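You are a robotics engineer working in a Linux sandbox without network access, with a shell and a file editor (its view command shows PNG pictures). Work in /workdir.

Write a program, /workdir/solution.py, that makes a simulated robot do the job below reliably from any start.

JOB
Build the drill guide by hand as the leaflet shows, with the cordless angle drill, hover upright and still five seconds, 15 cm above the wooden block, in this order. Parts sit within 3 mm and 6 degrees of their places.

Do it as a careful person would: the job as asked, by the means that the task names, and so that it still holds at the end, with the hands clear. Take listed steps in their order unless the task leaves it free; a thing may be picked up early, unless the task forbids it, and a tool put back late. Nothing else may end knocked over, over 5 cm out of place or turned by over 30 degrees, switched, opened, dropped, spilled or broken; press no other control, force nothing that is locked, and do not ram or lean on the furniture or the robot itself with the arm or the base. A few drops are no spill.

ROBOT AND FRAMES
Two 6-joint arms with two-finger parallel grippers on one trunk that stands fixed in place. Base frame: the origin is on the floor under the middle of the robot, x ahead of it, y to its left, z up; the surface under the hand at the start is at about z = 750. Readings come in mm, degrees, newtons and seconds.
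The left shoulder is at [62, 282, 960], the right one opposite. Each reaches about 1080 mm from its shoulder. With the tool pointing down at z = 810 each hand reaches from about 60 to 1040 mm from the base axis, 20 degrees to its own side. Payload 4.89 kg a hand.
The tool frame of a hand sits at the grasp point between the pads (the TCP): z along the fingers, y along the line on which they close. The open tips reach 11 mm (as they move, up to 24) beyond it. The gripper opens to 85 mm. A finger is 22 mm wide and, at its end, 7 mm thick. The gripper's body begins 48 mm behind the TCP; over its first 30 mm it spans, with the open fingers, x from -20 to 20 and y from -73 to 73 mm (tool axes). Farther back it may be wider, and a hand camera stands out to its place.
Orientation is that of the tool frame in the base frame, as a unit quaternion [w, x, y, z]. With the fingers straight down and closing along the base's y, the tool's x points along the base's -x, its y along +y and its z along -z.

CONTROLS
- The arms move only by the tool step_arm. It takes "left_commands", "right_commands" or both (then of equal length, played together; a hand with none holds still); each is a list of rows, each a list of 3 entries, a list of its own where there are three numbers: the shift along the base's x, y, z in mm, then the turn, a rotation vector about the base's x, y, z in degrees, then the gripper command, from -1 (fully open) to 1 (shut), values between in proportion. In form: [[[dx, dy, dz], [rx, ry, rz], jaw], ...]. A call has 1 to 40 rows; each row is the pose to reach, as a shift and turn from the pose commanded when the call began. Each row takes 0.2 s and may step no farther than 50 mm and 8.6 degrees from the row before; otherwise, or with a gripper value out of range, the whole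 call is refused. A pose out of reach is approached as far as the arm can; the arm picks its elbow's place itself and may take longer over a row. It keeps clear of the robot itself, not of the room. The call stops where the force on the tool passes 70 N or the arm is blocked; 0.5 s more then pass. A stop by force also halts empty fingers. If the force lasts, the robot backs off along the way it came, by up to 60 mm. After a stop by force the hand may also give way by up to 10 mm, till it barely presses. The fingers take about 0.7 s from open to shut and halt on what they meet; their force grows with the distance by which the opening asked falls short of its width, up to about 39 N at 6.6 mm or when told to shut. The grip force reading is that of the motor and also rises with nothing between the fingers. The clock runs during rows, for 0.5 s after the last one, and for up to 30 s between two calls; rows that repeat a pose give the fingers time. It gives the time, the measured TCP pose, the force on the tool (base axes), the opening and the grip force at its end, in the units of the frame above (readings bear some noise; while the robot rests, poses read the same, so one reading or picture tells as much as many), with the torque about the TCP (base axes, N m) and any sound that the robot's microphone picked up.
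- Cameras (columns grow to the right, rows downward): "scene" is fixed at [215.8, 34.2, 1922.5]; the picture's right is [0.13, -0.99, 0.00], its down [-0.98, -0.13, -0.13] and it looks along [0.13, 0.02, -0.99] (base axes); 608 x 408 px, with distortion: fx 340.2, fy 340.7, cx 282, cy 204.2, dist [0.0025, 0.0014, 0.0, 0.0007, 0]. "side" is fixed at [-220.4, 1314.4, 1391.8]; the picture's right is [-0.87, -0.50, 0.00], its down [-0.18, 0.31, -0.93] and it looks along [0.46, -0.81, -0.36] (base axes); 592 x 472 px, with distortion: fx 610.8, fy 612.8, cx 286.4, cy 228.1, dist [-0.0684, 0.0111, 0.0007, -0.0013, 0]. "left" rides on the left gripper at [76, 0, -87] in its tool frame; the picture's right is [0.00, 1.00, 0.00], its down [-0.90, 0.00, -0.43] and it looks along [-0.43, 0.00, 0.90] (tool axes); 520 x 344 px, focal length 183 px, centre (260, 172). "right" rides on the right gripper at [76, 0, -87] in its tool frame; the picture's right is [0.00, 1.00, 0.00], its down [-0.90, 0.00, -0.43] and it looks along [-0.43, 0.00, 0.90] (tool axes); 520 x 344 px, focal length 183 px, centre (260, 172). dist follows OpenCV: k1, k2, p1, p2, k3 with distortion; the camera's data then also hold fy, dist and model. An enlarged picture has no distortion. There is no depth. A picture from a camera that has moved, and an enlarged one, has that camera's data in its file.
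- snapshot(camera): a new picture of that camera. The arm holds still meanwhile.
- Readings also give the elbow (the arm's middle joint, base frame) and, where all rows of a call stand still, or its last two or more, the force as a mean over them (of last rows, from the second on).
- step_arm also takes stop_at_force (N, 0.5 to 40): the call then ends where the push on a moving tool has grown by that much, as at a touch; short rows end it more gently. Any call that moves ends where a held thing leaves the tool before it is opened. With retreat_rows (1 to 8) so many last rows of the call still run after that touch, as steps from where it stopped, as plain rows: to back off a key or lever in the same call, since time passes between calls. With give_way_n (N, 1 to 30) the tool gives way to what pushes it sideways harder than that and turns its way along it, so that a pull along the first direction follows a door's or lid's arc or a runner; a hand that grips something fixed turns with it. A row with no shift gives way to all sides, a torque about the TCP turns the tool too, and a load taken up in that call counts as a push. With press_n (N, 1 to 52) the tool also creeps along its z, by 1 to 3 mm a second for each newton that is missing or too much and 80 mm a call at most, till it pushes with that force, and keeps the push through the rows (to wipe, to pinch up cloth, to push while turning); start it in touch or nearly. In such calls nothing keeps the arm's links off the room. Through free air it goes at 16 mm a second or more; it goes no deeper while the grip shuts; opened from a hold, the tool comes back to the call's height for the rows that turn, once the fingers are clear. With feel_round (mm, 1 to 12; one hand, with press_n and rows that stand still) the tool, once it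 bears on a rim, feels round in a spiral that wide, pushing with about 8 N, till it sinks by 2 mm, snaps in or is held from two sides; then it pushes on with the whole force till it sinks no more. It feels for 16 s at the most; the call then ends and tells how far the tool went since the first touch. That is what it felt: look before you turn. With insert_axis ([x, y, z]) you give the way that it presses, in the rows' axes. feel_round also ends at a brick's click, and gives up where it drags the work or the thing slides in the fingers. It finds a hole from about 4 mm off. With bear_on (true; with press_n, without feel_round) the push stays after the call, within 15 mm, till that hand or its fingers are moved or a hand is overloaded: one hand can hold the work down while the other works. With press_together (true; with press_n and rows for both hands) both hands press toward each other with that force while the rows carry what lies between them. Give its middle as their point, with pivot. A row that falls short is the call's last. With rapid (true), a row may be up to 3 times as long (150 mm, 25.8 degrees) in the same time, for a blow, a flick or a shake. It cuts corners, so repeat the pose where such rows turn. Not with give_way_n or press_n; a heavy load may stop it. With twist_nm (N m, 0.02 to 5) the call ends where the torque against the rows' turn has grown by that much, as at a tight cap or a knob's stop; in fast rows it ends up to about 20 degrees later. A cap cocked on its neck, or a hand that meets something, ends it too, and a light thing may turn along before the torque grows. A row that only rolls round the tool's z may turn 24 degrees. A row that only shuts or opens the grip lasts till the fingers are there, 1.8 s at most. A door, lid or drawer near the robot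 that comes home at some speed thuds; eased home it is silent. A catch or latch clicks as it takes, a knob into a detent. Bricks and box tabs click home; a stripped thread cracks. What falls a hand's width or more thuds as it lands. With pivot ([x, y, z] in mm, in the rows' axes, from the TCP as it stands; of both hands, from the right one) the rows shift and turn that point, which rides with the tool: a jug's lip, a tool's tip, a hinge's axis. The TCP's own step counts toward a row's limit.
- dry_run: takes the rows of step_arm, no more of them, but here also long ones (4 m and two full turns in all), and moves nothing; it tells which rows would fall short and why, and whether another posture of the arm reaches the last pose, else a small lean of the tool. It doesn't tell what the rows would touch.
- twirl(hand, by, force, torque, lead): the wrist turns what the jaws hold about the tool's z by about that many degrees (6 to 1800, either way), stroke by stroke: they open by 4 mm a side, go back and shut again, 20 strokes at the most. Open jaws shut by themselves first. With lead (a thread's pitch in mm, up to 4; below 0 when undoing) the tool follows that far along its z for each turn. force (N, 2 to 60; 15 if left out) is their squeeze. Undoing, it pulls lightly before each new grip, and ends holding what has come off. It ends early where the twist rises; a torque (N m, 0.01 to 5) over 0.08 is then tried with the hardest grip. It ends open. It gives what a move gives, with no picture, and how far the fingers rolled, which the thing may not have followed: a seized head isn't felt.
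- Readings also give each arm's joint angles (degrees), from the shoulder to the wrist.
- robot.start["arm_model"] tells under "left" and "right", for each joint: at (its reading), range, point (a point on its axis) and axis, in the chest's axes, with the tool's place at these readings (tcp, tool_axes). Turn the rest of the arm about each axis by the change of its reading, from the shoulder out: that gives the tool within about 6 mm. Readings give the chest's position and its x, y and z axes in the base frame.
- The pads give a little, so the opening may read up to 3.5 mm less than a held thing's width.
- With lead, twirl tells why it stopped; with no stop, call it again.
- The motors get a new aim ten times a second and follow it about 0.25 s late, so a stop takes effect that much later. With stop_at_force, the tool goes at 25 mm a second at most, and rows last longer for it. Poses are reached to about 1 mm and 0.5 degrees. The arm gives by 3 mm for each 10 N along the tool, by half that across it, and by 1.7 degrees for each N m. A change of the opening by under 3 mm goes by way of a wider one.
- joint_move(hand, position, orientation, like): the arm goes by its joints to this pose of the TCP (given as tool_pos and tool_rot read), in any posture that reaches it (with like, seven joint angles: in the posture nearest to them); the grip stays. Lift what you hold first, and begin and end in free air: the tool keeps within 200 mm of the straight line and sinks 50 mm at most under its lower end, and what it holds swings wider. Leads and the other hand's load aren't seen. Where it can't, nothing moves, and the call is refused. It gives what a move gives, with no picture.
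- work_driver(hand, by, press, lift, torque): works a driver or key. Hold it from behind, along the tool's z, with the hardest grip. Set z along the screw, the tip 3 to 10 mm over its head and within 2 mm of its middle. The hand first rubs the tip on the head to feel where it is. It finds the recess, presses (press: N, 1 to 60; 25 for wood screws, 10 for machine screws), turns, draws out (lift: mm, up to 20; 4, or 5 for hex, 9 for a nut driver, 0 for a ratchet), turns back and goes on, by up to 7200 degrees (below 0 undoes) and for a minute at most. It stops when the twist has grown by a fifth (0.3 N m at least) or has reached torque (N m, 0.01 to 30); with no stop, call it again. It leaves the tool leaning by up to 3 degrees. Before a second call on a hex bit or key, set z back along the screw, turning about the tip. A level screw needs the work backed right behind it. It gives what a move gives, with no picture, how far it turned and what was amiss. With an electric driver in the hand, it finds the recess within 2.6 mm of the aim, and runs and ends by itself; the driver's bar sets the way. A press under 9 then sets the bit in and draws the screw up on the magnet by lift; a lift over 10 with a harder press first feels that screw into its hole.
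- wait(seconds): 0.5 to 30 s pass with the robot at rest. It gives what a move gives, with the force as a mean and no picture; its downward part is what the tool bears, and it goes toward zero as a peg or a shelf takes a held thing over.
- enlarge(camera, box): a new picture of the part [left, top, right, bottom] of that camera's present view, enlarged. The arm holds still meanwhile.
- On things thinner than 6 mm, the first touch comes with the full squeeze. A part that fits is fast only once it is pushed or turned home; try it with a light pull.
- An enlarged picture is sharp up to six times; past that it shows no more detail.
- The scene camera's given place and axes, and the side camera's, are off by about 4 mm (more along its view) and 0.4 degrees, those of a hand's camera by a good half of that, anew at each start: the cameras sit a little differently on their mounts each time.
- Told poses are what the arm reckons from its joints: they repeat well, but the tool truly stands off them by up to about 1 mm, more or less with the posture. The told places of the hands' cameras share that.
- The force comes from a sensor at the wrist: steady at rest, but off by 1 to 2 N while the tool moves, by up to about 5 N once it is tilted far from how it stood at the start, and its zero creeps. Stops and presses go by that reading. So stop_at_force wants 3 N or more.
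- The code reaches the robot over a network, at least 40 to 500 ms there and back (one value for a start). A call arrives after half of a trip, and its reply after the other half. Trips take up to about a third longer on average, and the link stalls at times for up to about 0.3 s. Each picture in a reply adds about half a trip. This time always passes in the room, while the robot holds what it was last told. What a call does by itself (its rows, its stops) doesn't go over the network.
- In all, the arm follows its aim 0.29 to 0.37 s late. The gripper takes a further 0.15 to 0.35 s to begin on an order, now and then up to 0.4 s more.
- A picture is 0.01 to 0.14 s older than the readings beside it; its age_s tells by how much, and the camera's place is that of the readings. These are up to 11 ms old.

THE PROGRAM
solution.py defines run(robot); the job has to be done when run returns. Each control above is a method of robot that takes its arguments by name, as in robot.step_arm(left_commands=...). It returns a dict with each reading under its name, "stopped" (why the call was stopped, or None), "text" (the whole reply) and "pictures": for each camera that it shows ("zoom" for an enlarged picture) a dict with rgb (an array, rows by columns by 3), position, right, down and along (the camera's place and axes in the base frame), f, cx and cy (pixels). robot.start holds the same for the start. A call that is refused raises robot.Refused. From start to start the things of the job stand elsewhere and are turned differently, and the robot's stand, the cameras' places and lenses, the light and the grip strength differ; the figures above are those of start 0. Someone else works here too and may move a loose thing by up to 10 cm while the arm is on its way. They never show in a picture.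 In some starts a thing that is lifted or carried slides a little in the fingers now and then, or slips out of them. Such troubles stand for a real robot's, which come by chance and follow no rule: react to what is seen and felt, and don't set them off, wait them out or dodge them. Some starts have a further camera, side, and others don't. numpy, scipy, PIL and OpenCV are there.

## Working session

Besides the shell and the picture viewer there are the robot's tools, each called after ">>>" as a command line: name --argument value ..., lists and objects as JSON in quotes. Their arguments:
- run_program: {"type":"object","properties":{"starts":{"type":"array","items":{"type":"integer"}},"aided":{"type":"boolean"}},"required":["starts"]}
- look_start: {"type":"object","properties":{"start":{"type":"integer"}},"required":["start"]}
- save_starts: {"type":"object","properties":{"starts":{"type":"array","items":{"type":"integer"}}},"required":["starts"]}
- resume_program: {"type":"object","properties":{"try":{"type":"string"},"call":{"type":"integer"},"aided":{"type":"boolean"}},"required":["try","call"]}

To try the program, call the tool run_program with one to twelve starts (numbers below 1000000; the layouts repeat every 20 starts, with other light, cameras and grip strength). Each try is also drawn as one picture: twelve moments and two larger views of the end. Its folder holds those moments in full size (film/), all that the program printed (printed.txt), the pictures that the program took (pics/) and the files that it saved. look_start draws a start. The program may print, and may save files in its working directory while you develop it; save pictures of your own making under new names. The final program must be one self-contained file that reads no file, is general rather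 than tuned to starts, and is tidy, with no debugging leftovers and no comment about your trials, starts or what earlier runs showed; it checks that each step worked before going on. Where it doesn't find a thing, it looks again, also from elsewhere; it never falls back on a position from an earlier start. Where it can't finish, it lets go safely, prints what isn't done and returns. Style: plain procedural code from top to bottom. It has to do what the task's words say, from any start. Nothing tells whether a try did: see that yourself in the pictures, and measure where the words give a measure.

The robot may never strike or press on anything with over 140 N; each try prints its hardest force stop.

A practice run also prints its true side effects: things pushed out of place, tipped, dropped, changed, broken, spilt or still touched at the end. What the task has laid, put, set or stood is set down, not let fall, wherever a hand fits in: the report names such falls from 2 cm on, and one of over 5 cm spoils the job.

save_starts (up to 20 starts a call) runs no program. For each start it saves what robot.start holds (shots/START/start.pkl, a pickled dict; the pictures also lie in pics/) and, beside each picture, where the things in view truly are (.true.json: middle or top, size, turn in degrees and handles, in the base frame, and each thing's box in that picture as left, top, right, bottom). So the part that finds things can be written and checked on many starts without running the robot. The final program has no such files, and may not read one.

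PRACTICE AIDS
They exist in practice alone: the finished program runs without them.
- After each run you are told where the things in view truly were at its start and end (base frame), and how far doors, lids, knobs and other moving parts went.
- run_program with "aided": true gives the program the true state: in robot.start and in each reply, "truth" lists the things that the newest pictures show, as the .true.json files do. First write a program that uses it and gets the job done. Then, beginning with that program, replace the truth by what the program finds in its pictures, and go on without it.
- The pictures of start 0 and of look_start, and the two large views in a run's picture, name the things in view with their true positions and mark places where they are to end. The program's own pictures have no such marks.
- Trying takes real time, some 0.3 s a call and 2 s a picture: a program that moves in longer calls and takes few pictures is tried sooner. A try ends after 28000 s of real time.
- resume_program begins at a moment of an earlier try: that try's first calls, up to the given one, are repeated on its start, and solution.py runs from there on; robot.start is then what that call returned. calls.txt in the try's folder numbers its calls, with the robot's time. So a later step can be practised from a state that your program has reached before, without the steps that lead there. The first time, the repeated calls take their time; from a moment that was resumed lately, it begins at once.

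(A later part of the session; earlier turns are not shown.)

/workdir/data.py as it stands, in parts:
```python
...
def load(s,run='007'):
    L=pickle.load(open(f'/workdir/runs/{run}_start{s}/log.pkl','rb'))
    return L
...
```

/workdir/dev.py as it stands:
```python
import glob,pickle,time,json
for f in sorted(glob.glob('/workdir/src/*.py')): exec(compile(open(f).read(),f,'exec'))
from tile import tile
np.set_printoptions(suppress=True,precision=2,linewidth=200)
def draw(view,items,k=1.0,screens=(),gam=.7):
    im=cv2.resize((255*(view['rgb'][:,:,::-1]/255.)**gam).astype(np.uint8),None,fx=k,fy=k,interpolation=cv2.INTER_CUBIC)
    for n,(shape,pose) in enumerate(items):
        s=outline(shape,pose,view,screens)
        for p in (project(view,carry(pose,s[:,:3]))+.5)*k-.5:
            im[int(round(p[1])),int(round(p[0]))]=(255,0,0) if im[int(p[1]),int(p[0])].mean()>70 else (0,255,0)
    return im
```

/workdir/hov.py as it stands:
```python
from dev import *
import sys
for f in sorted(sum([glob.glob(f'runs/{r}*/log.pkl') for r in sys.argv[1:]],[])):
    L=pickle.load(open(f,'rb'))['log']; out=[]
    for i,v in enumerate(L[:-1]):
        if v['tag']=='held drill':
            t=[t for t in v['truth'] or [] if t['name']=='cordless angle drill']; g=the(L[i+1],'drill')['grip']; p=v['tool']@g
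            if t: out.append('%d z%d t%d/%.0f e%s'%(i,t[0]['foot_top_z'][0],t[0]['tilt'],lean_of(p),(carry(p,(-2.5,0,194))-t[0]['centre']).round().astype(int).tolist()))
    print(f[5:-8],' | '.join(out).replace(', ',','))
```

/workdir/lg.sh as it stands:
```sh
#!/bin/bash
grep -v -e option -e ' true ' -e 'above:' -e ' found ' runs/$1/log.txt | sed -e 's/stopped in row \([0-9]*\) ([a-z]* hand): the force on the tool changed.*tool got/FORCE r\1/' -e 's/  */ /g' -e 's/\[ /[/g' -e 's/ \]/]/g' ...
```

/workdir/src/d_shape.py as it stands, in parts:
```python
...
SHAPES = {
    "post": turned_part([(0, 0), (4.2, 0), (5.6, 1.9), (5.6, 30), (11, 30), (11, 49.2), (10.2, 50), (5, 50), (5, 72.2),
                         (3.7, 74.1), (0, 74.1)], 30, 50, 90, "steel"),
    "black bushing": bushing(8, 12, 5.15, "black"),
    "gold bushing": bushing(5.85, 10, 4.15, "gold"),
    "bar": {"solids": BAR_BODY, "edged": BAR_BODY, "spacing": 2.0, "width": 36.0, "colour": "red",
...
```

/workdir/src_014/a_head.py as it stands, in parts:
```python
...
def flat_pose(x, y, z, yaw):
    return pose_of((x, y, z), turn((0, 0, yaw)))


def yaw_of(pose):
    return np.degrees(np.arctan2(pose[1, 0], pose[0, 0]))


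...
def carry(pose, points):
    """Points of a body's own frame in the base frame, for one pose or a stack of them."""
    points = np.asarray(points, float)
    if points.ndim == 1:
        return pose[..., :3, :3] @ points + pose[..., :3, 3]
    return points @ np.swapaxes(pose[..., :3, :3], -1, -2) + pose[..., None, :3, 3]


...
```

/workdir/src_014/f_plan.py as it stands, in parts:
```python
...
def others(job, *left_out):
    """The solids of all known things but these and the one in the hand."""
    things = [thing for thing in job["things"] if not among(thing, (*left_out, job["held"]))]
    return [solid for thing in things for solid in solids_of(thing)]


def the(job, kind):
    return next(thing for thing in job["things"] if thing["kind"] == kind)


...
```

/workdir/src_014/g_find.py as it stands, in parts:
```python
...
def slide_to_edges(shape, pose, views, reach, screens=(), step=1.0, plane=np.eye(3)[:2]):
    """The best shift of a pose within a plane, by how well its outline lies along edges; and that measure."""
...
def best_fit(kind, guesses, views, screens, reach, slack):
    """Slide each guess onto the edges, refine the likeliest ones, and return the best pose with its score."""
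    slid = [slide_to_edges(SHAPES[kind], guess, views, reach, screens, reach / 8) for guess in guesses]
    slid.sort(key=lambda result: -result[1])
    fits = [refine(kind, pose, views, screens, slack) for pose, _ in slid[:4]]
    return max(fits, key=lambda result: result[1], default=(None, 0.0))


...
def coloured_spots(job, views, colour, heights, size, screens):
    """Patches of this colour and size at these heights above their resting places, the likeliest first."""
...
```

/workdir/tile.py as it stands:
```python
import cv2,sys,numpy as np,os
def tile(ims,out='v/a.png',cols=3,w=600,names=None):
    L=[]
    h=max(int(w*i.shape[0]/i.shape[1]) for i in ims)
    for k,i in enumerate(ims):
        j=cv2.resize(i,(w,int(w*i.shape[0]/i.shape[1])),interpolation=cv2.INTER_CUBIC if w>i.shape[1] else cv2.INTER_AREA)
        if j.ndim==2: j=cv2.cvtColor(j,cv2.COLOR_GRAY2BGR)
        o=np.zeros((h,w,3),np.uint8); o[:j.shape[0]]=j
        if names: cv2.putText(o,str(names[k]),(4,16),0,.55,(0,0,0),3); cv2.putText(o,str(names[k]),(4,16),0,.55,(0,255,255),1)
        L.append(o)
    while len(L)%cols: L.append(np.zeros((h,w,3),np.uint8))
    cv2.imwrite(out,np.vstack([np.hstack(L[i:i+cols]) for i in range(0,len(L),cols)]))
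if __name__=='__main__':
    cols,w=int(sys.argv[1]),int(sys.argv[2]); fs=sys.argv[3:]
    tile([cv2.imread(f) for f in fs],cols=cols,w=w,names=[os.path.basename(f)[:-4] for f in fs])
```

```bash
cd /workdir && cat > t40.py <<'E'
from dev import *
import sys
def err(p,t): return '%s y%.1f'%((carry(p,(-2.5,0,194))-t['centre'])[:2].round().astype(int).tolist(),(yaw_of(p)-t['yaw']+180)%360-180)
for f in sorted(sum([glob.glob(f'runs/{r}*/log.pkl') for r in sys.argv[1:]],[])):
    D=pickle.load(open(f,'rb')); L=D['log']; out=[]
    W=[v for v in L if v['tag']=='wide']
    for k in (0,4):
        views=W[k:k+4]; T=[t for v in views for t in v['truth'] or [] if t['name']=='cordless angle drill']
        job=dict(D,now={},log=[],things=[t for t in W[4]['things'] if t['kind'] in ('block','board')],held=None,sheet=views[0]['sheet'])
        guesses = [flat_pose(*spot["middle"], job["sheet"], yaw) for spot in coloured_spots(job, views, "black", (45,), 70, [])[:1] for yaw in range(0, 360, 8)]
        p,s=best_fit("drill", guesses, views, [], 32, 2.5); out.append('%.2f %s'%(s,err(p,T[0])))
    V=[v for v in L if v['tag']=='loose drill'][:2]
    if V:
        d=the(V[0],'drill'); T=[t for v in V for t in v['truth'] or [] if t['name']=='cordless angle drill']; sc=others(V[0],d)
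        p,s=best_fit('drill',[d["pose"] @ flat_pose(0, 0, 0, yaw) for yaw in range(-12, 13, 2)],V,sc,8,.4); out.append('loose %.2f %s'%(s,err(p,T[0])))
        P=[v for v in L if v['tag']=='pre drill']
        for k in range(0,len(P),2):
            d=the(P[k],'drill'); out.append('pre %.2f/%.2f'%tuple(slide_to_edges(SHAPES['drill'], d["pose"], P[k:k+2], reach, others(P[k],d), 3)[1] for reach in (6, 102)))
    print(f[5:-8],' | '.join(out),flush=True)
E
(OMP_NUM_THREADS=1 timeout 550 python3 t40.py 011 > /tmp/a1 & OMP_NUM_THREADS=1 timeout 550 python3 t40.py 013 > /tmp/a2; wait); cat /tmp/a1 /tmp/a2
```

```text
011_start13 0.65 [-3, -1] y0.3 | 0.67 [-1, 2] y-0.1 | loose 0.66 [0, 1] y0.3 | pre 0.71/0.71 | pre 0.71/0.71
011_start43 0.62 [0, 1] y0.0 | 0.65 [0, 1] y-0.3 | loose 0.57 [0, 0] y-0.2 | pre 0.72/0.72 | pre 0.70/0.70
011_start47 0.63 [-2, 3] y-0.2 | 0.64 [-2, 1] y-0.0 | loose 0.57 [0, 2] y-0.4 | pre 0.69/0.69 | pre 0.68/0.68
011_start48 0.66 [0, 1] y-0.5 | 0.68 [-2, 1] y-0.0 | loose 0.63 [0, 1] y-0.1 | pre 0.77/0.77 | pre 0.78/0.78
011_start49 0.68 [-1, -1] y-0.1 | 0.67 [-1, 0] y0.2 | loose 0.62 [0, 0] y-0.1 | pre 0.72/0.72 | pre 0.70/0.70
011_start52 0.67 [-1, -3] y-0.8 | 0.67 [-1, 0] y0.6 | loose 0.65 [0, -1] y0.2 | pre 0.71/0.71 | pre 0.70/0.70
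011_start54 0.64 [-2, 4] y0.3 | 0.66 [0, 1] y-0.1 | loose 0.58 [-1, 2] y-0.1 | pre 0.71/0.71 | pre 0.72/0.72
011_start55 0.64 [-2, 1] y0.1 | 0.65 [-1, 1] y-0.1 | loose 0.63 [-2, 1] y-0.2 | pre 0.68/0.68
011_start56 0.65 [1, 0] y-0.1 | 0.69 [0, 2] y-0.1 | loose 0.62 [1, -1] y0.7 | pre 0.69/0.69 | pre 0.70/0.70
011_start57 0.63 [-2, 4] y0.9 | 0.66 [0, 0] y-0.3 | loose 0.58 [1, 1] y-0.1 | pre 0.70/0.70 | pre 0.72/0.72
011_start58 0.61 [-1, -4] y-0.3 | 0.64 [-2, -1] y-0.5 | loose 0.61 [0, 0] y-0.2 | pre 0.62/0.62 | pre 0.61/0.61
011_start59 0.67 [0, 0] y-0.3 | 0.69 [0, 0] y-0.5 | loose 0.57 [-1, 1] y-0.6 | pre 0.68/0.68 | pre 0.72/0.72
013_start54 0.64 [-2, 4] y0.4 | 0.65 [-1, 1] y0.3 | loose 0.59 [0, 2] y-0.1 | pre 0.69/0.69 | pre 0.70/0.70
013_start55 0.64 [-2, 1] y0.0 | 0.65 [-1, 1] y0.4 | loose 0.54 [-1, 0] y0.2 | pre 0.69/0.69 | pre 0.73/0.73
013_start57 0.64 [-2, 4] y0.8 | 0.65 [-1, 1] y-0.1 | loose 0.54 [1, 1] y-0.2 | pre 0.75/0.75 | pre 0.70/0.70
013_start60 0.65 [0, -3] y-0.3 | 0.63 [0, 2] y-0.0 | loose 0.52 [1, 1] y0.3 | pre 0.65/0.65 | pre 0.66/0.66
013_start61 0.63 [1, -1] y0.0 | 0.66 [0, -1] y-0.2 | loose 0.61 [0, -1] y-0.1 | pre 0.70/0.70 | pre 0.69/0.69
013_start64 0.65 [-1, 2] y-0.3 | 0.68 [-1, 1] y-0.2 | loose 0.65 [0, 1] y-0.2 | pre 0.63/0.63 | pre 0.63/0.63 | pre 0.65/0.65
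013_start66 0.65 [-2, 0] y0.0 | 0.67 [-1, 0] y-0.1 | loose 0.50 [-1, -1] y-0.2 | pre 0.67/0.67 | pre 0.68/0.68
013_start68 0.65 [1, 2] y-0.7 | 0.69 [1, 2] y-0.1 | loose 0.59 [0, 1] y-0.5 | pre 0.71/0.71 | pre 0.72/0.72
013_start70 0.65 [-2, 3] y0.2 | 0.69 [0, 1] y-0.1 | loose 0.61 [1, 0] y-0.3 | pre 0.74/0.74 | pre 0.77/0.77
013_start71 0.64 [1, -2] y-0.1 | 0.69 [0, -1] y-0.3 | loose 0.60 [-1, 0] y-0.5 | pre 0.71/0.71 | pre 0.71/0.71
013_start73 0.64 [-1, -1] y0.1 | 0.68 [-1, 3] y0.4 | loose 0.67 [0, 1] y-0.2 | pre 0.68/0.68 | pre 0.69/0.69
```

>>> run_program --starts '[114,116,60,64,65,66,74,78,80,82,86,91]' --aided true

```text
start 114: the program ran to its end; ended at 565 s after 254 calls; force stops 0; side effects: none; picture: runs/018_start114/film.png
truly, at the start (base frame, mm): guide post middle [534.0, -86.0, 799.0], turned 140.0 degrees; guide post middle [439.0, -24.0, 799.0], turned 81.0 degrees; guide bar middle [314.0, -188.0, 783.0], turned -94.0 degrees; gold drill bushing middle [444.0, -268.0, 779.0], turned -23.0 degrees; black drill bushing middle [419.0, -76.0, 779.0], turned -140.0 degrees; gold drill bushing middle [421.0, -206.0, 779.0], turned -113.0 degrees; cordless angle drill middle [678.0, -38.0, 956.0], turned -65.0 degrees; wooden block middle [506.0, 158.0, 806.0], turned 90.0 degrees; gold drill bit middle [705.0, -95.0, 1074.0], turned -35.0 degrees; drill chuck middle [687.0, -56.0, 1074.0], turned to -0.0 degrees (shut 0.0, open 360.0); drill direction switch middle [675.0, -30.0, 974.0], slid to -0.0 (shut -5.0, open 5.0); guide parts board middle [335.0, -110.0, 781.0], turned -90.0 degrees; plywood sheet middle [532.0, -59.0, 756.0], turned 90.0 degrees; two amp-hour battery pack middle [679.0, -40.0, 798.0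], turned -65.0 degrees; bar clamp middle [374.0, 255.0, 681.0], turned 152.0 degrees
truly, at the end (base frame, mm): guide post middle [449.0, 169.0, 858.0], turned 156.0 degrees; guide post middle [601.0, 170.0, 858.0], turned 81.0 degrees; guide bar middle [525.0, 170.0, 878.0], turned 0.0 degrees; gold drill bushing middle [563.0, 170.0, 880.0], turned 22.0 degrees; black drill bushing middle [526.0, 170.0, 880.0], turned -95.0 degrees; gold drill bushing middle [487.0, 169.0, 880.0], turned -40.0 degrees; cordless angle drill middle [679.0, -37.0, 956.0], turned -65.0 degrees; wooden block middle [507.0, 158.0, 806.0], turned 90.0 degrees; drill guide leaflet middle [518.0, 521.0, 883.0], turned -86.0 degrees
truly, parts that move: drill chuck turns from 0 (shut) to 360 (open) degrees: -0 at the start, -0 to -0 on the way, -0 at the end; drill direction switch slides from -5 (shut) to 5 (open) mm: -0 at the start, -0 to -0 on the way, 0 at the end; drill trigger slides from 0 (shut) to 7 (open) mm: -0 at the start, -0 to -0 on the way, -0 at the end; sliding clamp jaw slides from 0 (shut) to 135 (open) mm: 41.7 at the start, 41.7 to 41.7 on the way, 41.7 at the end; clamp pump lever turns from 0 (shut) to 19 (open) degrees: -0 at the start, -0 to -0 on the way, -0 at the end
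Trouble: the gold bushing slipped out
The guide is built, and the drill has hovered over the block.

start 116: the program ran to its end; ended at 555 s after 264 calls; force stops 0; side effects: none; picture: runs/018_start116/film.png
truly, at the start (base frame, mm): guide post middle [548.0, -105.0, 799.0], turned 8.0 degrees; guide post middle [402.0, 43.0, 799.0], turned -157.0 degrees; guide bar middle [300.0, -110.0, 785.0], turned -90.0 degrees; gold drill bushing middle [591.0, -74.0, 779.0], turned 146.0 degrees; black drill bushing middle [421.0, -48.0, 779.0], turned 98.0 degrees; gold drill bushing middle [509.0, -104.0, 779.0], turned 76.0 degrees; cordless angle drill middle [678.0, -38.0, 956.0], turned -65.0 degrees; wooden block middle [506.0, 158.0, 806.0], turned 90.0 degrees; gold drill bit middle [705.0, -95.0, 1074.0], turned -36.0 degrees; drill chuck middle [687.0, -56.0, 1074.0], turned to -0.0 degrees (shut 0.0, open 360.0); drill direction switch middle [675.0, -30.0, 974.0], slid to -0.0 (shut -5.0, open 5.0); drill trigger middle [680.0, -42.0, 941.0], slid to -0.0 (shut 0.0, open 7.0); bar clamp middle [374.0, 255.0, 681.0], turned 152.0 degrees; guide parts board middle [335.0, -110.0, 781.0], turned -90.0 degrees; plywood sheet middle [532.0, -59.0, 756.0], turned 90.0 degrees
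truly, at the end (base frame, mm): guide post middle [601.0, 170.0, 858.0], turned 22.0 degrees; guide post middle [449.0, 170.0, 858.0], turned -141.0 degrees; guide bar middle [525.0, 170.0, 878.0], turned 0.0 degrees; gold drill bushing middle [487.0, 170.0, 880.0], turned 160.0 degrees; black drill bushing middle [525.0, 170.0, 880.0], turned 142.0 degrees; gold drill bushing middle [563.0, 170.0, 880.0], turned 78.0 degrees; cordless angle drill middle [681.0, -36.0, 956.0], turned -66.0 degrees; wooden block middle [507.0, 158.0, 806.0], turned 90.0 degrees; drill guide leaflet middle [531.0, 558.0, 883.0], turned -96.0 degrees
truly, parts that move: drill chuck turns from 0 (shut) to 360 (open) degrees: -0 at the start, -0 to -0 on the way, 0 at the end; drill direction switch slides from -5 (shut) to 5 (open) mm: -0 at the start, -0 to -0 on the way, 0 at the end; drill trigger slides from 0 (shut) to 7 (open) mm: -0 at the start, -0 to -0 on the way, -0 at the end; sliding clamp jaw slides from 0 (shut) to 135 (open) mm: 41.7 at the start, 41.7 to 41.7 on the way, 41.7 at the end
Trouble: the gold bushing slipped out
The guide is built, and the drill has hovered over the block.

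start 60: the program ran to its end; ended at 640 s after 258 calls; force stops 0; side effects: none; picture: runs/018_start60/film.png
truly, at the start (base frame, mm): guide post middle [508.0, -100.0, 773.0], turned 77.0 degrees; guide post middle [611.0, 62.0, 799.0], turned -45.0 degrees; guide bar middle [323.0, -183.0, 779.0], turned 63.0 degrees; gold drill bushing middle [475.0, 55.0, 779.0], turned -26.0 degrees; black drill bushing middle [422.0, 88.0, 779.0], turned 149.0 degrees; gold drill bushing middle [465.0, -145.0, 779.0], turned -77.0 degrees; cordless angle drill middle [728.0, 12.0, 956.0], turned -65.0 degrees; wooden block middle [556.0, 208.0, 806.0], turned 90.0 degrees; gold drill bit middle [755.0, -45.0, 1074.0], turned -35.0 degrees; drill chuck middle [737.0, -6.0, 1074.0], turned to -0.0 degrees (shut 0.0, open 360.0); drill direction switch middle [725.0, 20.0, 974.0], slid to -0.0 (shut -5.0, open 5.0); drill trigger middle [730.0, 8.0, 941.0], slid to -0.0 (shut 0.0, open 7.0); plywood sheet middle [582.0, -9.0, 756.0], turned 90.0 degrees; two amp-hour battery pack middle [729.0, 10.0, 798.0], turned -65.0 degrees; guide parts board middle [385.0, -60.0, 781.0], turned -90.0 degrees; bar clamp middle [424.0, 305.0, 681.0], turned 152.0 degrees
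truly, at the end (base frame, mm): guide post middle [498.0, 220.0, 858.0], turned -135.0 degrees; guide post middle [651.0, 220.0, 858.0], turned -17.0 degrees; guide bar middle [575.0, 220.0, 878.0], turned -180.0 degrees; gold drill bushing middle [537.0, 219.0, 880.0], turned 27.0 degrees; black drill bushing middle [576.0, 220.0, 880.0], turned 149.0 degrees; gold drill bushing middle [613.0, 220.0, 880.0], turned -31.0 degrees; cordless angle drill middle [730.0, 14.0, 956.0], turned -64.0 degrees; wooden block middle [557.0, 208.0, 806.0], turned 90.0 degrees; drill guide leaflet middle [569.0, 572.0, 883.0], turned -92.0 degrees
truly, parts that move: drill chuck turns from 0 (shut) to 360 (open) degrees: -0 at the start, -0 to -0 on the way, 0 at the end; drill direction switch slides from -5 (shut) to 5 (open) mm: -0 at the start, -0 to -0 on the way, 0 at the end; drill trigger slides from 0 (shut) to 7 (open) mm: -0 at the start, -0 to -0 on the way, -0 at the end; sliding clamp jaw slides from 0 (shut) to 135 (open) mm: 41.7 at the start, 41.7 to 41.7 on the way, 41.7 at the end; clamp pump lever turns from 0 (shut) to 19 (open) degrees: -0 at the start, -0 to -0 on the way, -0 at the end
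Trouble: the post slipped out
The guide is built, and the drill has hovered over the block.

start 64: the program ran to its end; ended at 742 s after 334 calls; force stops 0; side effects: none; picture: runs/018_start64/film.png
truly, at the start (base frame, mm): guide post middle [505.0, -46.0, 799.0], turned 167.0 degrees; guide post middle [451.0, 7.0, 799.0], turned 46.0 degrees; guide bar middle [337.0, -92.0, 784.0], turned -113.0 degrees; gold drill bushing middle [720.0, 25.0, 779.0], turned -84.0 degrees; black drill bushing middle [579.0, 5.0, 779.0], turned 64.0 degrees; gold drill bushing middle [501.0, -156.0, 779.0], turned -178.0 degrees; cordless angle drill middle [728.0, -88.0, 956.0], turned -65.0 degrees; wooden block middle [556.0, 108.0, 806.0], turned 90.0 degrees; gold drill bit middle [755.0, -145.0, 1074.0], turned -36.0 degrees; drill chuck middle [737.0, -106.0, 1074.0], turned to -0.0 degrees (shut 0.0, open 360.0); drill direction switch middle [725.0, -80.0, 974.0], slid to -0.0 (shut -5.0, open 5.0); drill guide leaflet middle [608.0, 437.0, 883.0], turned -90.0 degrees; bar clamp middle [424.0, 205.0, 681.0], turned 152.0 degrees; masking tape strip middle [802.0, 309.0, 750.0], turned 170.0 degrees; guide parts board middle [385.0, -160.0, 781.0], turned -90.0 degrees; masking tape strip middle [812.0, 407.0, 750.0], turned 172.0 degrees
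truly, at the end (base frame, mm): guide post middle [651.0, 119.0, 858.0], turned -163.0 degrees; guide post middle [499.0, 120.0, 858.0], turned 61.0 degrees; guide bar middle [575.0, 120.0, 878.0], turned 179.0 degrees; gold drill bushing middle [613.0, 119.0, 880.0], turned -130.0 degrees; black drill bushing middle [575.0, 120.0, 880.0], turned 79.0 degrees; gold drill bushing middle [537.0, 120.0, 880.0], turned -135.0 degrees; cordless angle drill middle [730.0, -86.0, 956.0], turned -65.0 degrees; wooden block middle [557.0, 108.0, 806.0], turned 90.0 degrees
truly, parts that move: drill chuck turns from 0 (shut) to 360 (open) degrees: -0 at the start, -0 to -0 on the way, 0 at the end; drill direction switch slides from -5 (shut) to 5 (open) mm: -0 at the start, -0 to -0 on the way, 0 at the end; drill trigger slides from 0 (shut) to 7 (open) mm: -0 at the start, -0 to -0 on the way, -0 at the end; sliding clamp jaw slides from 0 (shut) to 135 (open) mm: 41.7 at the start, 41.7 to 41.7 on the way, 41.7 at the end
Trouble: the fingers missed the black bushing
Trouble: the gold bushing slipped out
Trouble: the gold bushing slipped out
The guide is built, and the drill has hovered over the block.

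start 65: the program ran to its end; ended at 491 s after 222 calls; force stops 0; side effects: none; picture: runs/018_start65/film.png
truly, at the start (base frame, mm): guide post middle [660.0, 98.0, 799.0], turned -29.0 degrees; guide post middle [628.0, -69.0, 799.0], turned 177.0 degrees; guide bar middle [374.0, 22.0, 776.0], turned -142.0 degrees; gold drill bushing middle [711.0, -9.0, 779.0], turned 172.0 degrees; black drill bushing middle [721.0, 85.0, 779.0], turned -109.0 degrees; gold drill bushing middle [739.0, -62.0, 779.0], turned 90.0 degrees; cordless angle drill middle [806.0, -153.0, 956.0], turned -110.0 degrees; wooden block middle [823.0, 107.0, 806.0], turned 45.0 degrees; gold drill bit middle [785.0, -212.0, 1074.0], turned -80.0 degrees; drill chuck middle [800.0, -172.0, 1074.0], turned to -0.0 degrees (shut 0.0, open 360.0); drill direction switch middle [809.0, -145.0, 974.0], slid to -0.0 (shut -5.0, open 5.0); drill trigger middle [805.0, -157.0, 941.0], slid to -0.0 (shut 0.0, open 7.0); guide parts board middle [513.0, 39.0, 781.0], turned -135.0 degrees
truly, at the end (base frame, mm): guide post middle [898.0, 49.0, 858.0], turned -43.0 degrees; guide post middle [791.0, 156.0, 858.0], turned -152.0 degrees; guide bar middle [845.0, 103.0, 878.0], turned -45.0 degrees; gold drill bushing middle [817.0, 130.0, 880.0], turned 143.0 degrees; black drill bushing middle [844.0, 103.0, 880.0], turned -109.0 degrees; gold drill bushing middle [871.0, 76.0, 880.0], turned 75.0 degrees; cordless angle drill middle [807.0, -152.0, 956.0], turned -110.0 degrees; wooden block middle [823.0, 107.0, 806.0], turned 45.0 degrees
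truly, parts that move: drill chuck turns from 0 (shut) to 360 (open) degrees: -0 at the start, -0 to -0 on the way, 0 at the end; drill direction switch slides from -5 (shut) to 5 (open) mm: -0 at the start, -0 to -0 on the way, 0 at the end; drill trigger slides from 0 (shut) to 7 (open) mm: -0 at the start, -0 to -0 on the way, -0 at the end; sliding clamp jaw slides from 0 (shut) to 135 (open) mm: 41.7 at the start, 41.7 to 41.7 on the way, 41.7 at the end; clamp release button slides from 0 (shut) to 5 (open) mm: -0 at the start, -0 to -0 on the way, -0 at the end; clamp pump lever turns from 0 (shut) to 19 (open) degrees: -0 at the start, -0 to -0 on the way, -0 at the end
The guide is built, and the drill has hovered over the block.

start 66: the program ran to its end; ended at 565 s after 243 calls; force stops 0; side effects: none; picture: runs/018_start66/film.png
truly, at the start (base frame, mm): guide post middle [484.0, -34.0, 799.0], turned -2.0 degrees; guide post middle [501.0, 114.0, 773.0], turned 90.0 degrees; guide bar middle [320.0, 44.0, 781.0], turned 118.0 degrees; gold drill bushing middle [490.0, 192.0, 779.0], turned -165.0 degrees; black drill bushing middle [500.0, 16.0, 779.0], turned -80.0 degrees; gold drill bushing middle [691.0, -31.0, 779.0], turned 15.0 degrees; cordless angle drill middle [728.0, 62.0, 956.0], turned -65.0 degrees; wooden block middle [701.0, 246.0, 806.0], turned -77.0 degrees; gold drill bit middle [755.0, 5.0, 1074.0], turned -37.0 degrees; drill chuck middle [737.0, 44.0, 1074.0], turned to -0.0 degrees (shut 0.0, open 360.0); drill direction switch middle [725.0, 70.0, 974.0], slid to -0.0 (shut -5.0, open 5.0); drill trigger middle [730.0, 58.0, 941.0], slid to -0.0 (shut 0.0, open 7.0); bar clamp middle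 [424.0, 355.0, 681.0], turned 152.0 degrees; guide parts board middle [385.0, -10.0, 781.0], turned -90.0 degrees; plywood sheet middle [582.0, 41.0, 756.0], turned 90.0 degrees; two amp-hour battery pack middle [729.0, 60.0, 798.0], turned -65.0 degrees
truly, at the end (base frame, mm): guide post middle [760.0, 248.0, 858.0], turned 28.0 degrees; guide post middle [613.0, 211.0, 858.0], turned -153.0 degrees; guide bar middle [687.0, 229.0, 878.0], turned -166.0 degrees; gold drill bushing middle [724.0, 238.0, 880.0], turned 9.0 degrees; black drill bushing middle [687.0, 228.0, 880.0], turned -33.0 degrees; gold drill bushing middle [650.0, 219.0, 880.0], turned 44.0 degrees; cordless angle drill middle [729.0, 62.0, 956.0], turned -65.0 degrees; wooden block middle [701.0, 245.0, 806.0], turned -76.0 degrees; drill guide leaflet middle [560.0, 621.0, 883.0], turned -95.0 degrees
truly, parts that move: drill chuck turns from 0 (shut) to 360 (open) degrees: -0 at the start, -0 to -0 on the way, 0 at the end; drill direction switch slides from -5 (shut) to 5 (open) mm: -0 at the start, -0 to -0 on the way, 0 at the end; drill trigger slides from 0 (shut) to 7 (open) mm: -0 at the start, -0 to -0 on the way, -0 at the end; sliding clamp jaw slides from 0 (shut) to 135 (open) mm: 41.7 at the start, 41.7 to 41.7 on the way, 41.7 at the end
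The guide is built, and the drill has hovered over the block.

start 74: the program ran to its end; ended at 551 s after 221 calls; force stops 0; side effects: none; picture: runs/018_start74/film.png
truly, at the start (base frame, mm): guide post middle [534.0, -86.0, 799.0], turned 140.0 degrees; guide post middle [439.0, -24.0, 799.0], turned 81.0 degrees; guide bar middle [314.0, -188.0, 783.0], turned -94.0 degrees; gold drill bushing middle [444.0, -268.0, 779.0], turned -23.0 degrees; black drill bushing middle [419.0, -76.0, 779.0], turned -140.0 degrees; gold drill bushing middle [421.0, -206.0, 779.0], turned -113.0 degrees; cordless angle drill middle [678.0, -37.0, 956.0], turned -65.0 degrees; wooden block middle [506.0, 158.0, 806.0], turned 90.0 degrees; gold drill bit middle [705.0, -95.0, 1074.0], turned -35.0 degrees; drill chuck middle [687.0, -56.0, 1074.0], turned to -0.0 degrees (shut 0.0, open 360.0); drill direction switch middle [675.0, -30.0, 974.0], slid to -0.0 (shut -5.0, open 5.0); drill trigger middle [680.0, -41.0, 941.0], slid to -0.0 (shut 0.0, open 7.0); bar clamp middle [374.0, 255.0, 681.0], turned 152.0 degrees; drill guide leaflet middle [518.0, 521.0, 883.0], turned -86.0 degrees
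truly, at the end (base frame, mm): guide post middle [448.0, 170.0, 858.0], turned 155.0 degrees; guide post middle [600.0, 170.0, 858.0], turned 81.0 degrees; guide bar middle [525.0, 170.0, 878.0], turned 0.0 degrees; gold drill bushing middle [487.0, 171.0, 880.0], turned 17.0 degrees; black drill bushing middle [524.0, 170.0, 880.0], turned -95.0 degrees; gold drill bushing middle [562.0, 170.0, 880.0], turned -68.0 degrees; cordless angle drill middle [680.0, -37.0, 956.0], turned -65.0 degrees; wooden block middle [506.0, 158.0, 806.0], turned 90.0 degrees; drill guide leaflet middle [518.0, 521.0, 883.0], turned -86.0 degrees
truly, parts that move: drill chuck turns from 0 (shut) to 360 (open) degrees: -0 at the start, -0 to -0 on the way, 0 at the end; drill direction switch slides from -5 (shut) to 5 (open) mm: -0 at the start, -0 to -0 on the way, 0 at the end; drill trigger slides from 0 (shut) to 7 (open) mm: -0 at the start, -0 to -0 on the way, -0 at the end; sliding clamp jaw slides from 0 (shut) to 135 (open) mm: 41.7 at the start, 41.7 to 41.7 on the way, 41.7 at the end; clamp pump lever turns from 0 (shut) to 19 (open) degrees: -0 at the start, -0 to -0 on the way, -0 at the end
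The guide is built, and the drill has hovered over the block.

start 78: the program ran to its end; ended at 664 s after 266 calls; force stops 0; side effects: none; picture: runs/018_start78/film.png
truly, at the start (base frame, mm): guide post middle [618.0, -103.0, 799.0], turned -169.0 degrees; guide post middle [524.0, -83.0, 799.0], turned 115.0 degrees; guide bar middle [285.0, 54.0, 779.0], turned -92.0 degrees; gold drill bushing middle [377.0, -195.0, 779.0], turned 93.0 degrees; black drill bushing middle [442.0, -182.0, 779.0], turned 27.0 degrees; gold drill bushing middle [361.0, 80.0, 779.0], turned 17.0 degrees; cordless angle drill middle [678.0, 12.0, 956.0], turned -65.0 degrees; wooden block middle [569.0, 150.0, 806.0], turned 91.0 degrees; gold drill bit middle [705.0, -45.0, 1074.0], turned -36.0 degrees; drill chuck middle [687.0, -6.0, 1074.0], turned to -0.0 degrees (shut 0.0, open 360.0); drill direction switch middle [675.0, 20.0, 974.0], slid to -0.0 (shut -5.0, open 5.0); drill trigger middle [680.0, 8.0, 941.0], slid to -0.0 (shut 0.0, open 7.0); two amp-hour battery pack middle [679.0, 10.0, 798.0], turned -65.0 degrees; plywood sheet middle [532.0, -9.0, 756.0], turned 90.0 degrees; bar clamp middle [374.0, 305.0, 681.0], turned 152.0 degrees
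truly, at the end (base frame, mm): guide post middle [663.0, 164.0, 858.0], turned -106.0 degrees; guide post middle [511.0, 161.0, 858.0], turned 146.0 degrees; guide bar middle [587.0, 162.0, 878.0], turned -179.0 degrees; gold drill bushing middle [549.0, 161.0, 880.0], turned 59.0 degrees; black drill bushing middle [586.0, 161.0, 880.0], turned 73.0 degrees; gold drill bushing middle [625.0, 162.0, 880.0], turned -43.0 degrees; cordless angle drill middle [680.0, 13.0, 956.0], turned -66.0 degrees; wooden block middle [569.0, 150.0, 806.0], turned 91.0 degrees; drill guide leaflet middle [527.0, 578.0, 883.0], turned -93.0 degrees
truly, parts that move: drill chuck turns from 0 (shut) to 360 (open) degrees: -0 at the start, -0 to -0 on the way, 0 at the end; drill direction switch slides from -5 (shut) to 5 (open) mm: -0 at the start, -0 to -0 on the way, 0 at the end; drill trigger slides from 0 (shut) to 7 (open) mm: -0 at the start, -0 to -0 on the way, -0 at the end; sliding clamp jaw slides from 0 (shut) to 135 (open) mm: 41.7 at the start, 41.7 to 41.7 on the way, 41.7 at the end
Trouble: the board wasn't found
Trouble: the post slipped out
The guide is built, and the drill has hovered over the block.

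start 80: the program ran to its end; ended at 976 s after 476 calls; force stops 0; side effects: none; picture: runs/018_start80/film.png
truly, at the start (base frame, mm): guide post middle [508.0, -100.0, 773.0], turned 77.0 degrees; guide post middle [611.0, 62.0, 799.0], turned -45.0 degrees; guide bar middle [323.0, -183.0, 779.0], turned 63.0 degrees; gold drill bushing middle [475.0, 55.0, 779.0], turned -26.0 degrees; black drill bushing middle [422.0, 88.0, 779.0], turned 149.0 degrees; gold drill bushing middle [465.0, -145.0, 779.0], turned -77.0 degrees; cordless angle drill middle [728.0, 12.0, 956.0], turned -65.0 degrees; wooden block middle [556.0, 208.0, 806.0], turned 90.0 degrees; gold drill bit middle [755.0, -45.0, 1074.0], turned -35.0 degrees; drill chuck middle [737.0, -6.0, 1074.0], turned to -0.0 degrees (shut 0.0, open 360.0); drill direction switch middle [725.0, 20.0, 974.0], slid to -0.0 (shut -5.0, open 5.0); guide parts board middle [385.0, -60.0, 781.0], turned -90.0 degrees; bar clamp middle [424.0, 305.0, 681.0], turned 152.0 degrees; drill guide leaflet middle [569.0, 572.0, 883.0], turned -92.0 degrees; plywood sheet middle [582.0, -9.0, 756.0], turned 90.0 degrees; two amp-hour battery pack middle [729.0, 10.0, 798.0], turned -65.0 degrees
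truly, at the end (base frame, mm): guide post middle [499.0, 220.0, 858.0], turned -12.0 degrees; guide post middle [650.0, 220.0, 858.0], turned -109.0 degrees; guide bar middle [575.0, 220.0, 878.0], turned 180.0 degrees; gold drill bushing middle [613.0, 220.0, 880.0], turned 19.0 degrees; black drill bushing middle [575.0, 220.0, 880.0], turned 142.0 degrees; gold drill bushing middle [536.0, 220.0, 880.0], turned -32.0 degrees; cordless angle drill middle [727.0, 12.0, 956.0], turned -65.0 degrees; wooden block middle [557.0, 208.0, 806.0], turned 90.0 degrees; drill guide leaflet middle [569.0, 572.0, 883.0], turned -92.0 degrees
truly, parts that move: drill chuck turns from 0 (shut) to 360 (open) degrees: -0 at the start, -0 to -0 on the way, 0 at the end; drill direction switch slides from -5 (shut) to 5 (open) mm: -0 at the start, -0 to -0 on the way, 0 at the end; drill trigger slides from 0 (shut) to 7 (open) mm: -0 at the start, -0 to -0 on the way, -0 at the end; sliding clamp jaw slides from 0 (shut) to 135 (open) mm: 41.7 at the start, 41.7 to 41.7 on the way, 41.7 at the end; clamp pump lever turns from 0 (shut) to 19 (open) degrees: -0 at the start, -0 to -0 on the way, -0 at the end
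Trouble: the post slipped out
Trouble: the post slipped out
Trouble: the post slipped out
Trouble: the post slipped out
Trouble: the post slipped out
The guide is built, and the drill has hovered over the block.

start 82: the program ran to its end; ended at 494 s after 222 calls; force stops 0; side effects: none; picture: runs/018_start82/film.png
truly, at the start (base frame, mm): guide post middle [655.0, 124.0, 799.0], turned 40.0 degrees; guide post middle [639.0, -97.0, 799.0], turned 118.0 degrees; guide bar middle [313.0, -71.0, 785.0], turned 100.0 degrees; gold drill bushing middle [411.0, -217.0, 779.0], turned 175.0 degrees; black drill bushing middle [548.0, -85.0, 779.0], turned 39.0 degrees; gold drill bushing middle [554.0, -170.0, 779.0], turned 20.0 degrees; cordless angle drill middle [678.0, 12.0, 956.0], turned -65.0 degrees; wooden block middle [506.0, 208.0, 806.0], turned 90.0 degrees; gold drill bit middle [705.0, -45.0, 1074.0], turned -36.0 degrees; drill chuck middle [687.0, -6.0, 1074.0], turned to -0.0 degrees (shut 0.0, open 360.0); drill direction switch middle [675.0, 20.0, 974.0], slid to -0.0 (shut -5.0, open 5.0); drill trigger middle [680.0, 8.0, 941.0], slid to -0.0 (shut 0.0, open 7.0); two amp-hour battery pack middle [679.0, 10.0, 798.0], turned -65.0 degrees; plywood sheet middle [532.0, -9.0, 756.0], turned 90.0 degrees; drill guide leaflet middle [533.0, 598.0, 883.0], turned -91.0 degrees; masking tape strip middle [752.0, 409.0, 750.0], turned 170.0 degrees
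truly, at the end (base frame, mm): guide post middle [601.0, 219.0, 858.0], turned 84.0 degrees; guide post middle [449.0, 219.0, 858.0], turned -166.0 degrees; guide bar middle [525.0, 219.0, 878.0], turned 180.0 degrees; gold drill bushing middle [563.0, 219.0, 880.0], turned -125.0 degrees; black drill bushing middle [525.0, 219.0, 880.0], turned 69.0 degrees; gold drill bushing middle [488.0, 219.0, 880.0], turned 50.0 degrees; cordless angle drill middle [679.0, 13.0, 956.0], turned -64.0 degrees; wooden block middle [507.0, 207.0, 806.0], turned 90.0 degrees; drill guide leaflet middle [533.0, 598.0, 883.0], turned -91.0 degrees
truly, parts that move: drill chuck turns from 0 (shut) to 360 (open) degrees: -0 at the start, -0 to -0 on the way, -0 at the end; drill direction switch slides from -5 (shut) to 5 (open) mm: -0 at the start, -0 to -0 on the way, 0 at the end; drill trigger slides from 0 (shut) to 7 (open) mm: -0 at the start, -0 to -0 on the way, -0 at the end; sliding clamp jaw slides from 0 (shut) to 135 (open) mm: 41.7 at the start, 41.7 to 41.7 on the way, 41.7 at the end
The guide is built, and the drill has hovered over the block.

start 86: the program ran to its end; ended at 657 s after 253 calls; force stops 0; side effects: none; picture: runs/018_start86/film.png
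truly, at the start (base frame, mm): guide post middle [484.0, -34.0, 799.0], turned -2.0 degrees; guide post middle [501.0, 114.0, 773.0], turned 90.0 degrees; guide bar middle [320.0, 44.0, 781.0], turned 118.0 degrees; gold drill bushing middle [490.0, 192.0, 779.0], turned -165.0 degrees; black drill bushing middle [500.0, 16.0, 779.0], turned -80.0 degrees; gold drill bushing middle [691.0, -31.0, 779.0], turned 15.0 degrees; cordless angle drill middle [728.0, 62.0, 956.0], turned -65.0 degrees; wooden block middle [701.0, 246.0, 806.0], turned -77.0 degrees; gold drill bit middle [755.0, 5.0, 1074.0], turned -37.0 degrees; drill chuck middle [737.0, 44.0, 1074.0], turned to -0.0 degrees (shut 0.0, open 360.0); drill guide leaflet middle [560.0, 621.0, 883.0], turned -95.0 degrees; drill direction switch middle [725.0, 70.0, 974.0], slid to -0.0 (shut -5.0, open 5.0); masking tape strip middle [802.0, 459.0, 750.0], turned 170.0 degrees; drill trigger middle [730.0, 58.0, 941.0], slid to -0.0 (shut 0.0, open 7.0); bar clamp middle [424.0, 355.0, 681.0], turned 152.0 degrees; masking tape strip middle [812.0, 557.0, 750.0], turned 172.0 degrees
truly, at the end (base frame, mm): guide post middle [761.0, 248.0, 858.0], turned 11.0 degrees; guide post middle [612.0, 213.0, 858.0], turned -151.0 degrees; guide bar middle [687.0, 230.0, 878.0], turned -167.0 degrees; gold drill bushing middle [724.0, 239.0, 880.0], turned -1.0 degrees; black drill bushing middle [687.0, 229.0, 880.0], turned -36.0 degrees; gold drill bushing middle [651.0, 220.0, 880.0], turned 43.0 degrees; cordless angle drill middle [727.0, 62.0, 956.0], turned -64.0 degrees; wooden block middle [701.0, 246.0, 806.0], turned -77.0 degrees; drill guide leaflet middle [560.0, 621.0, 883.0], turned -95.0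 degrees
truly, parts that move: drill chuck turns from 0 (shut) to 360 (open) degrees: -0 at the start, -0 to -0 on the way, 0 at the end; drill direction switch slides from -5 (shut) to 5 (open) mm: -0 at the start, -0 to -0 on the way, -0 at the end; drill trigger slides from 0 (shut) to 7 (open) mm: -0 at the start, -0 to -0 on the way, -0 at the end; sliding clamp jaw slides from 0 (shut) to 135 (open) mm: 41.7 at the start, 41.7 to 41.7 on the way, 41.7 at the end
The guide is built, and the drill has hovered over the block.

start 91: the program ran to its end; ended at 755 s after 340 calls; force stops 0; side effects: none; picture: runs/018_start91/film.png
truly, at the start (base frame, mm): guide post middle [526.0, -116.0, 799.0], turned 55.0 degrees; guide post middle [579.0, -279.0, 799.0], turned -104.0 degrees; guide bar middle [289.0, -188.0, 785.0], turned 109.0 degrees; gold drill bushing middle [515.0, -227.0, 779.0], turned -59.0 degrees; black drill bushing middle [572.0, -64.0, 779.0], turned 126.0 degrees; gold drill bushing middle [406.0, -365.0, 771.0], turned -18.0 degrees; cordless angle drill middle [678.0, -137.0, 956.0], turned -65.0 degrees; wooden block middle [506.0, 58.0, 806.0], turned 90.0 degrees; gold drill bit middle [705.0, -195.0, 1074.0], turned -36.0 degrees; drill chuck middle [687.0, -156.0, 1074.0], turned to -0.0 degrees (shut 0.0, open 360.0); drill direction switch middle [675.0, -130.0, 974.0], slid to -0.0 (shut -5.0, open 5.0); drill trigger middle [680.0, -141.0, 941.0], slid to -0.0 (shut 0.0, open 7.0); plywood sheet middle [532.0, -158.0, 756.0], turned 90.0 degrees; two amp-hour battery pack middle [679.0, -140.0, 798.0], turned -65.0 degrees; guide parts board middle [335.0, -210.0, 781.0], turned -90.0 degrees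; bar clamp middle [374.0, 155.0, 681.0], turned 152.0 degrees
truly, at the end (base frame, mm): guide post middle [601.0, 70.0, 858.0], turned 25.0 degrees; guide post middle [449.0, 70.0, 858.0], turned -72.0 degrees; guide bar middle [525.0, 70.0, 878.0], turned -180.0 degrees; gold drill bushing middle [563.0, 70.0, 880.0], turned 2.0 degrees; black drill bushing middle [526.0, 69.0, 880.0], turned 111.0 degrees; gold drill bushing middle [488.0, 69.0, 880.0], turned 121.0 degrees; cordless angle drill middle [681.0, -136.0, 956.0], turned -65.0 degrees; wooden block middle [506.0, 58.0, 806.0], turned 90.0 degrees; drill guide leaflet middle [486.0, 434.0, 883.0], turned -93.0 degrees
truly, parts that move: drill chuck turns from 0 (shut) to 360 (open) degrees: -0 at the start, -0 to -0 on the way, 0 at the end; drill direction switch slides from -5 (shut) to 5 (open) mm: -0 at the start, -0 to -0 on the way, 0 at the end; drill trigger slides from 0 (shut) to 7 (open) mm: -0 at the start, -0 to -0 on the way, -0 at the end; sliding clamp jaw slides from 0 (shut) to 135 (open) mm: 41.7 at the start, 41.7 to 41.7 on the way, 41.7 at the end
Trouble: the post slipped out
Trouble: the gold bushing slipped out
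The guide is built, and the drill has hovered over the block.
```

```bash
cd /workdir && python3 hov.py 018 | cut -c1-260; for s in 114 116; do ./lg.sh 018_start$s | sed -n '/take drill/,$p'; done
```

```text
018_start114 101 z818 t0/0 e[-1,0,0] | 103 z862 t0/0 e[-1,1,0] | 105 z1052 t1/0 e[-1,1,0] | 107 z1057 t1/0 e[-2,2,0] | 109 z1057 t1/0 e[-2,2,0] | 111 z863 t0/0 e[-2,0,0]
018_start116 114 z818 t0/1 e[-5,-3,-1] | 116 z863 t0/1 e[-5,-3,0] | 118 z1057 t1/0 e[-5,-2,0] | 120 z1057 t1/0 e[-5,-1,0] | 122 z863 t1/0 e[-5,-3,0]
018_start60 104 z818 t0/1 e[0,1,-1] | 106 z862 t0/1 e[-2,0,-1] | 108 z1053 t1/1 e[0,2,-1] | 110 z1056 t1/0 e[1,2,0] | 112 z1056 t1/0 e[1,2,0] | 114 z863 t1/1 e[-3,0,-1]
018_start64 116 z818 t0/0 e[-3,-2,0] | 118 z863 t0/1 e[-3,-2,0] | 120 z863 t1/1 e[2,1,0] | 136 z818 t0/1 e[1,0,0] | 138 z862 t0/1 e[2,0,0] | 140 z1056 t1/0 e[1,1,0] | 142 z1056 t1/0 e[1,0,0] | 144 z859 t0/1 e[-3,-2,0]
018_start65 88 z818 t0/0 e[-3,1,0] | 90 z863 t0/1 e[-2,1,0] | 92 z1057 t0/0 e[-3,1,0] | 94 z1057 t0/0 e[-4,1,0] | 96 z863 t1/1 e[-3,1,0]
018_start66 94 z818 t0/0 e[-1,0,0] | 96 z863 t0/0 e[-4,-2,1] | 98 z1056 t0/0 e[-1,1,0] | 100 z1056 t0/1 e[-1,1,0] | 102 z863 t0/0 e[-1,1,1]
018_start74 88 z818 t0/0 e[-1,0,-1] | 90 z863 t0/0 e[-2,-1,0] | 92 z1058 t0/0 e[-2,0,0] | 94 z1057 t0/0 e[-2,0,0] | 96 z863 t0/0 e[-3,-2,0]
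018_start78 108 z818 t0/0 e[-1,1,-1] | 110 z863 t0/1 e[-2,-1,-1] | 112 z1057 t0/0 e[-2,0,-1] | 114 z1057 t0/0 e[-2,0,-1] | 116 z863 t1/0 e[-3,-3,0]
018_start80 146 z818 t0/0 e[-1,2,0] | 148 z863 t0/0 e[-3,0,0] | 150 z863 t0/0 e[0,2,0] | 228 z818 t0/0 e[1,2,-1] | 230 z863 t0/0 e[1,2,-1] | 232 z1057 t0/0 e[1,2,-1] | 234 z1057 t0/0 e[1,2,-1] | 236 z864 t0/0 e[0,1,-1]
018_start82 88 z818 t0/0 e[1,3,-1] | 90 z862 t0/0 e[0,2,-1] | 92 z1057 t0/0 e[0,1,-1] | 94 z1057 t0/0 e[0,1,-1] | 96 z863 t0/1 e[-1,1,-2]
018_start86 104 z818 t0/1 e[1,0,-1] | 106 z862 t0/1 e[1,0,-1] | 108 z1056 t1/1 e[1,1,-1] | 110 z1056 t1/1 e[1,1,-1] | 112 z863 t1/0 e[1,1,-1]
018_start91 104 z818 t0/0 e[1,0,0] | 106 z862 t0/0 e[0,1,-1] | 108 z863 t1/0 e[2,0,0] | 136 z818 t0/0 e[0,0,0] | 138 z863 t0/0 e[1,1,0] | 140 z1054 t1/0 e[1,1,0] | 142 z1057 t0/0 e[1,1,0] | 144 z1057 t0/0 e[1,1,0] | 146 z857 t1/1 e[-3,-2,0]
 505 #98 take drill left z [0.78 0.37 -0.5] in part [0. 0.87 -0.5] w 50.0 gap 16 cost 3.59 to (506.3 158.5 1000.8 y-79.9 l0.0)
 515 #100 pre drill 0.74 0.74
 523 #100 width 50.7 26.7 [3.3, -4.4, -0.2]
 523 #101 held [0.5 -0.3 -1. 0.3 0.3 -0.2] 0.62 0.65
 526 #103 held [0.2 -0. 0. -0. -0. -0.1] 0.53 0.58
 532 #105 held [3.2 0.4 1.6 0.1 -0. 0.3] 0.36 0.60
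 532 #106 hover 1 (507.0 159.6 996.8 y-80.1 l0.5) [1.9, -1.7, -16.2] 50.7
 534 #107 held [-0.2 0.1 0.3 0. -0.1 0.] 0.58 0.59
 534 #108 hover 1 (507.0 159.2 1000.8 y-80.1 l0.2) [0.8, -1.8, -16.7] 50.7
 542 #109 held [0.2 0. -0.3 0.2 0.1 0.1] 0.60 0.61
 542 #110 hover 1.3 (506.1 159.0 1000.8 y-80.4 l0.2) [1.5, -1.8, -16.5] 50.7
 548 #111 held [-0.1 0.3 -0.2 -0.1 -0. 0.1] 0.56 0.58
 554 #112 stop: FORCE r8 [12. 0.4] [1.9, -1.7, -11.3]
 554 #112 down: miss [-0.02 -0.12 0.04] [1.9, -1.7, -11.3] before -15.3
 559 #114 pre drill 0.75 0.75
 497 #111 take drill left z [0.79 0.36 -0.5] in part [0. 0.87 -0.5] w 50.0 gap 16 cost 3.58 to (506.1 160.3 1000.6 y-79.9 l0.0)
 508 #113 pre drill 0.64 0.64
 516 #113 width 50.7 31.6 [-3.6, -1.1, -1.2]
 516 #114 held [1.2 0.4 -1.1 -0.7 -0.9 0.1] 0.55 0.62
 519 #116 held [0. -0.1 0.2 -0.1 -0.1 -0.1] 0.59 0.59
 524 #118 held [0.1 0.1 -0.1 -0.2 0.1 -0.1] 0.62 0.63
 524 #119 hover 1 (507.2 160.9 1000.9 y-79.6 l0.2) [-1.8, 0.6, -16.8] 50.7
 532 #120 held [-0. -0. 0.1 0.1 0. 0.] 0.61 0.63
 532 #121 hover 1.3 (507.3 160.7 1000.8 y-79.7 l0.2) [-1.8, 1.0, -16.5] 50.7
 538 #122 held [0. 0. -0.1 -0.1 0. 0.] 0.56 0.56
 544 #123 stop: FORCE r9 [11.9 0.5] [-1.6, 0.4, -13.4]
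 544 #123 down: miss [-1.35 -0.6 -0.22] [-1.6, 0.4, -13.4] before -16.4
 549 #125 pre drill 0.63 0.63
```

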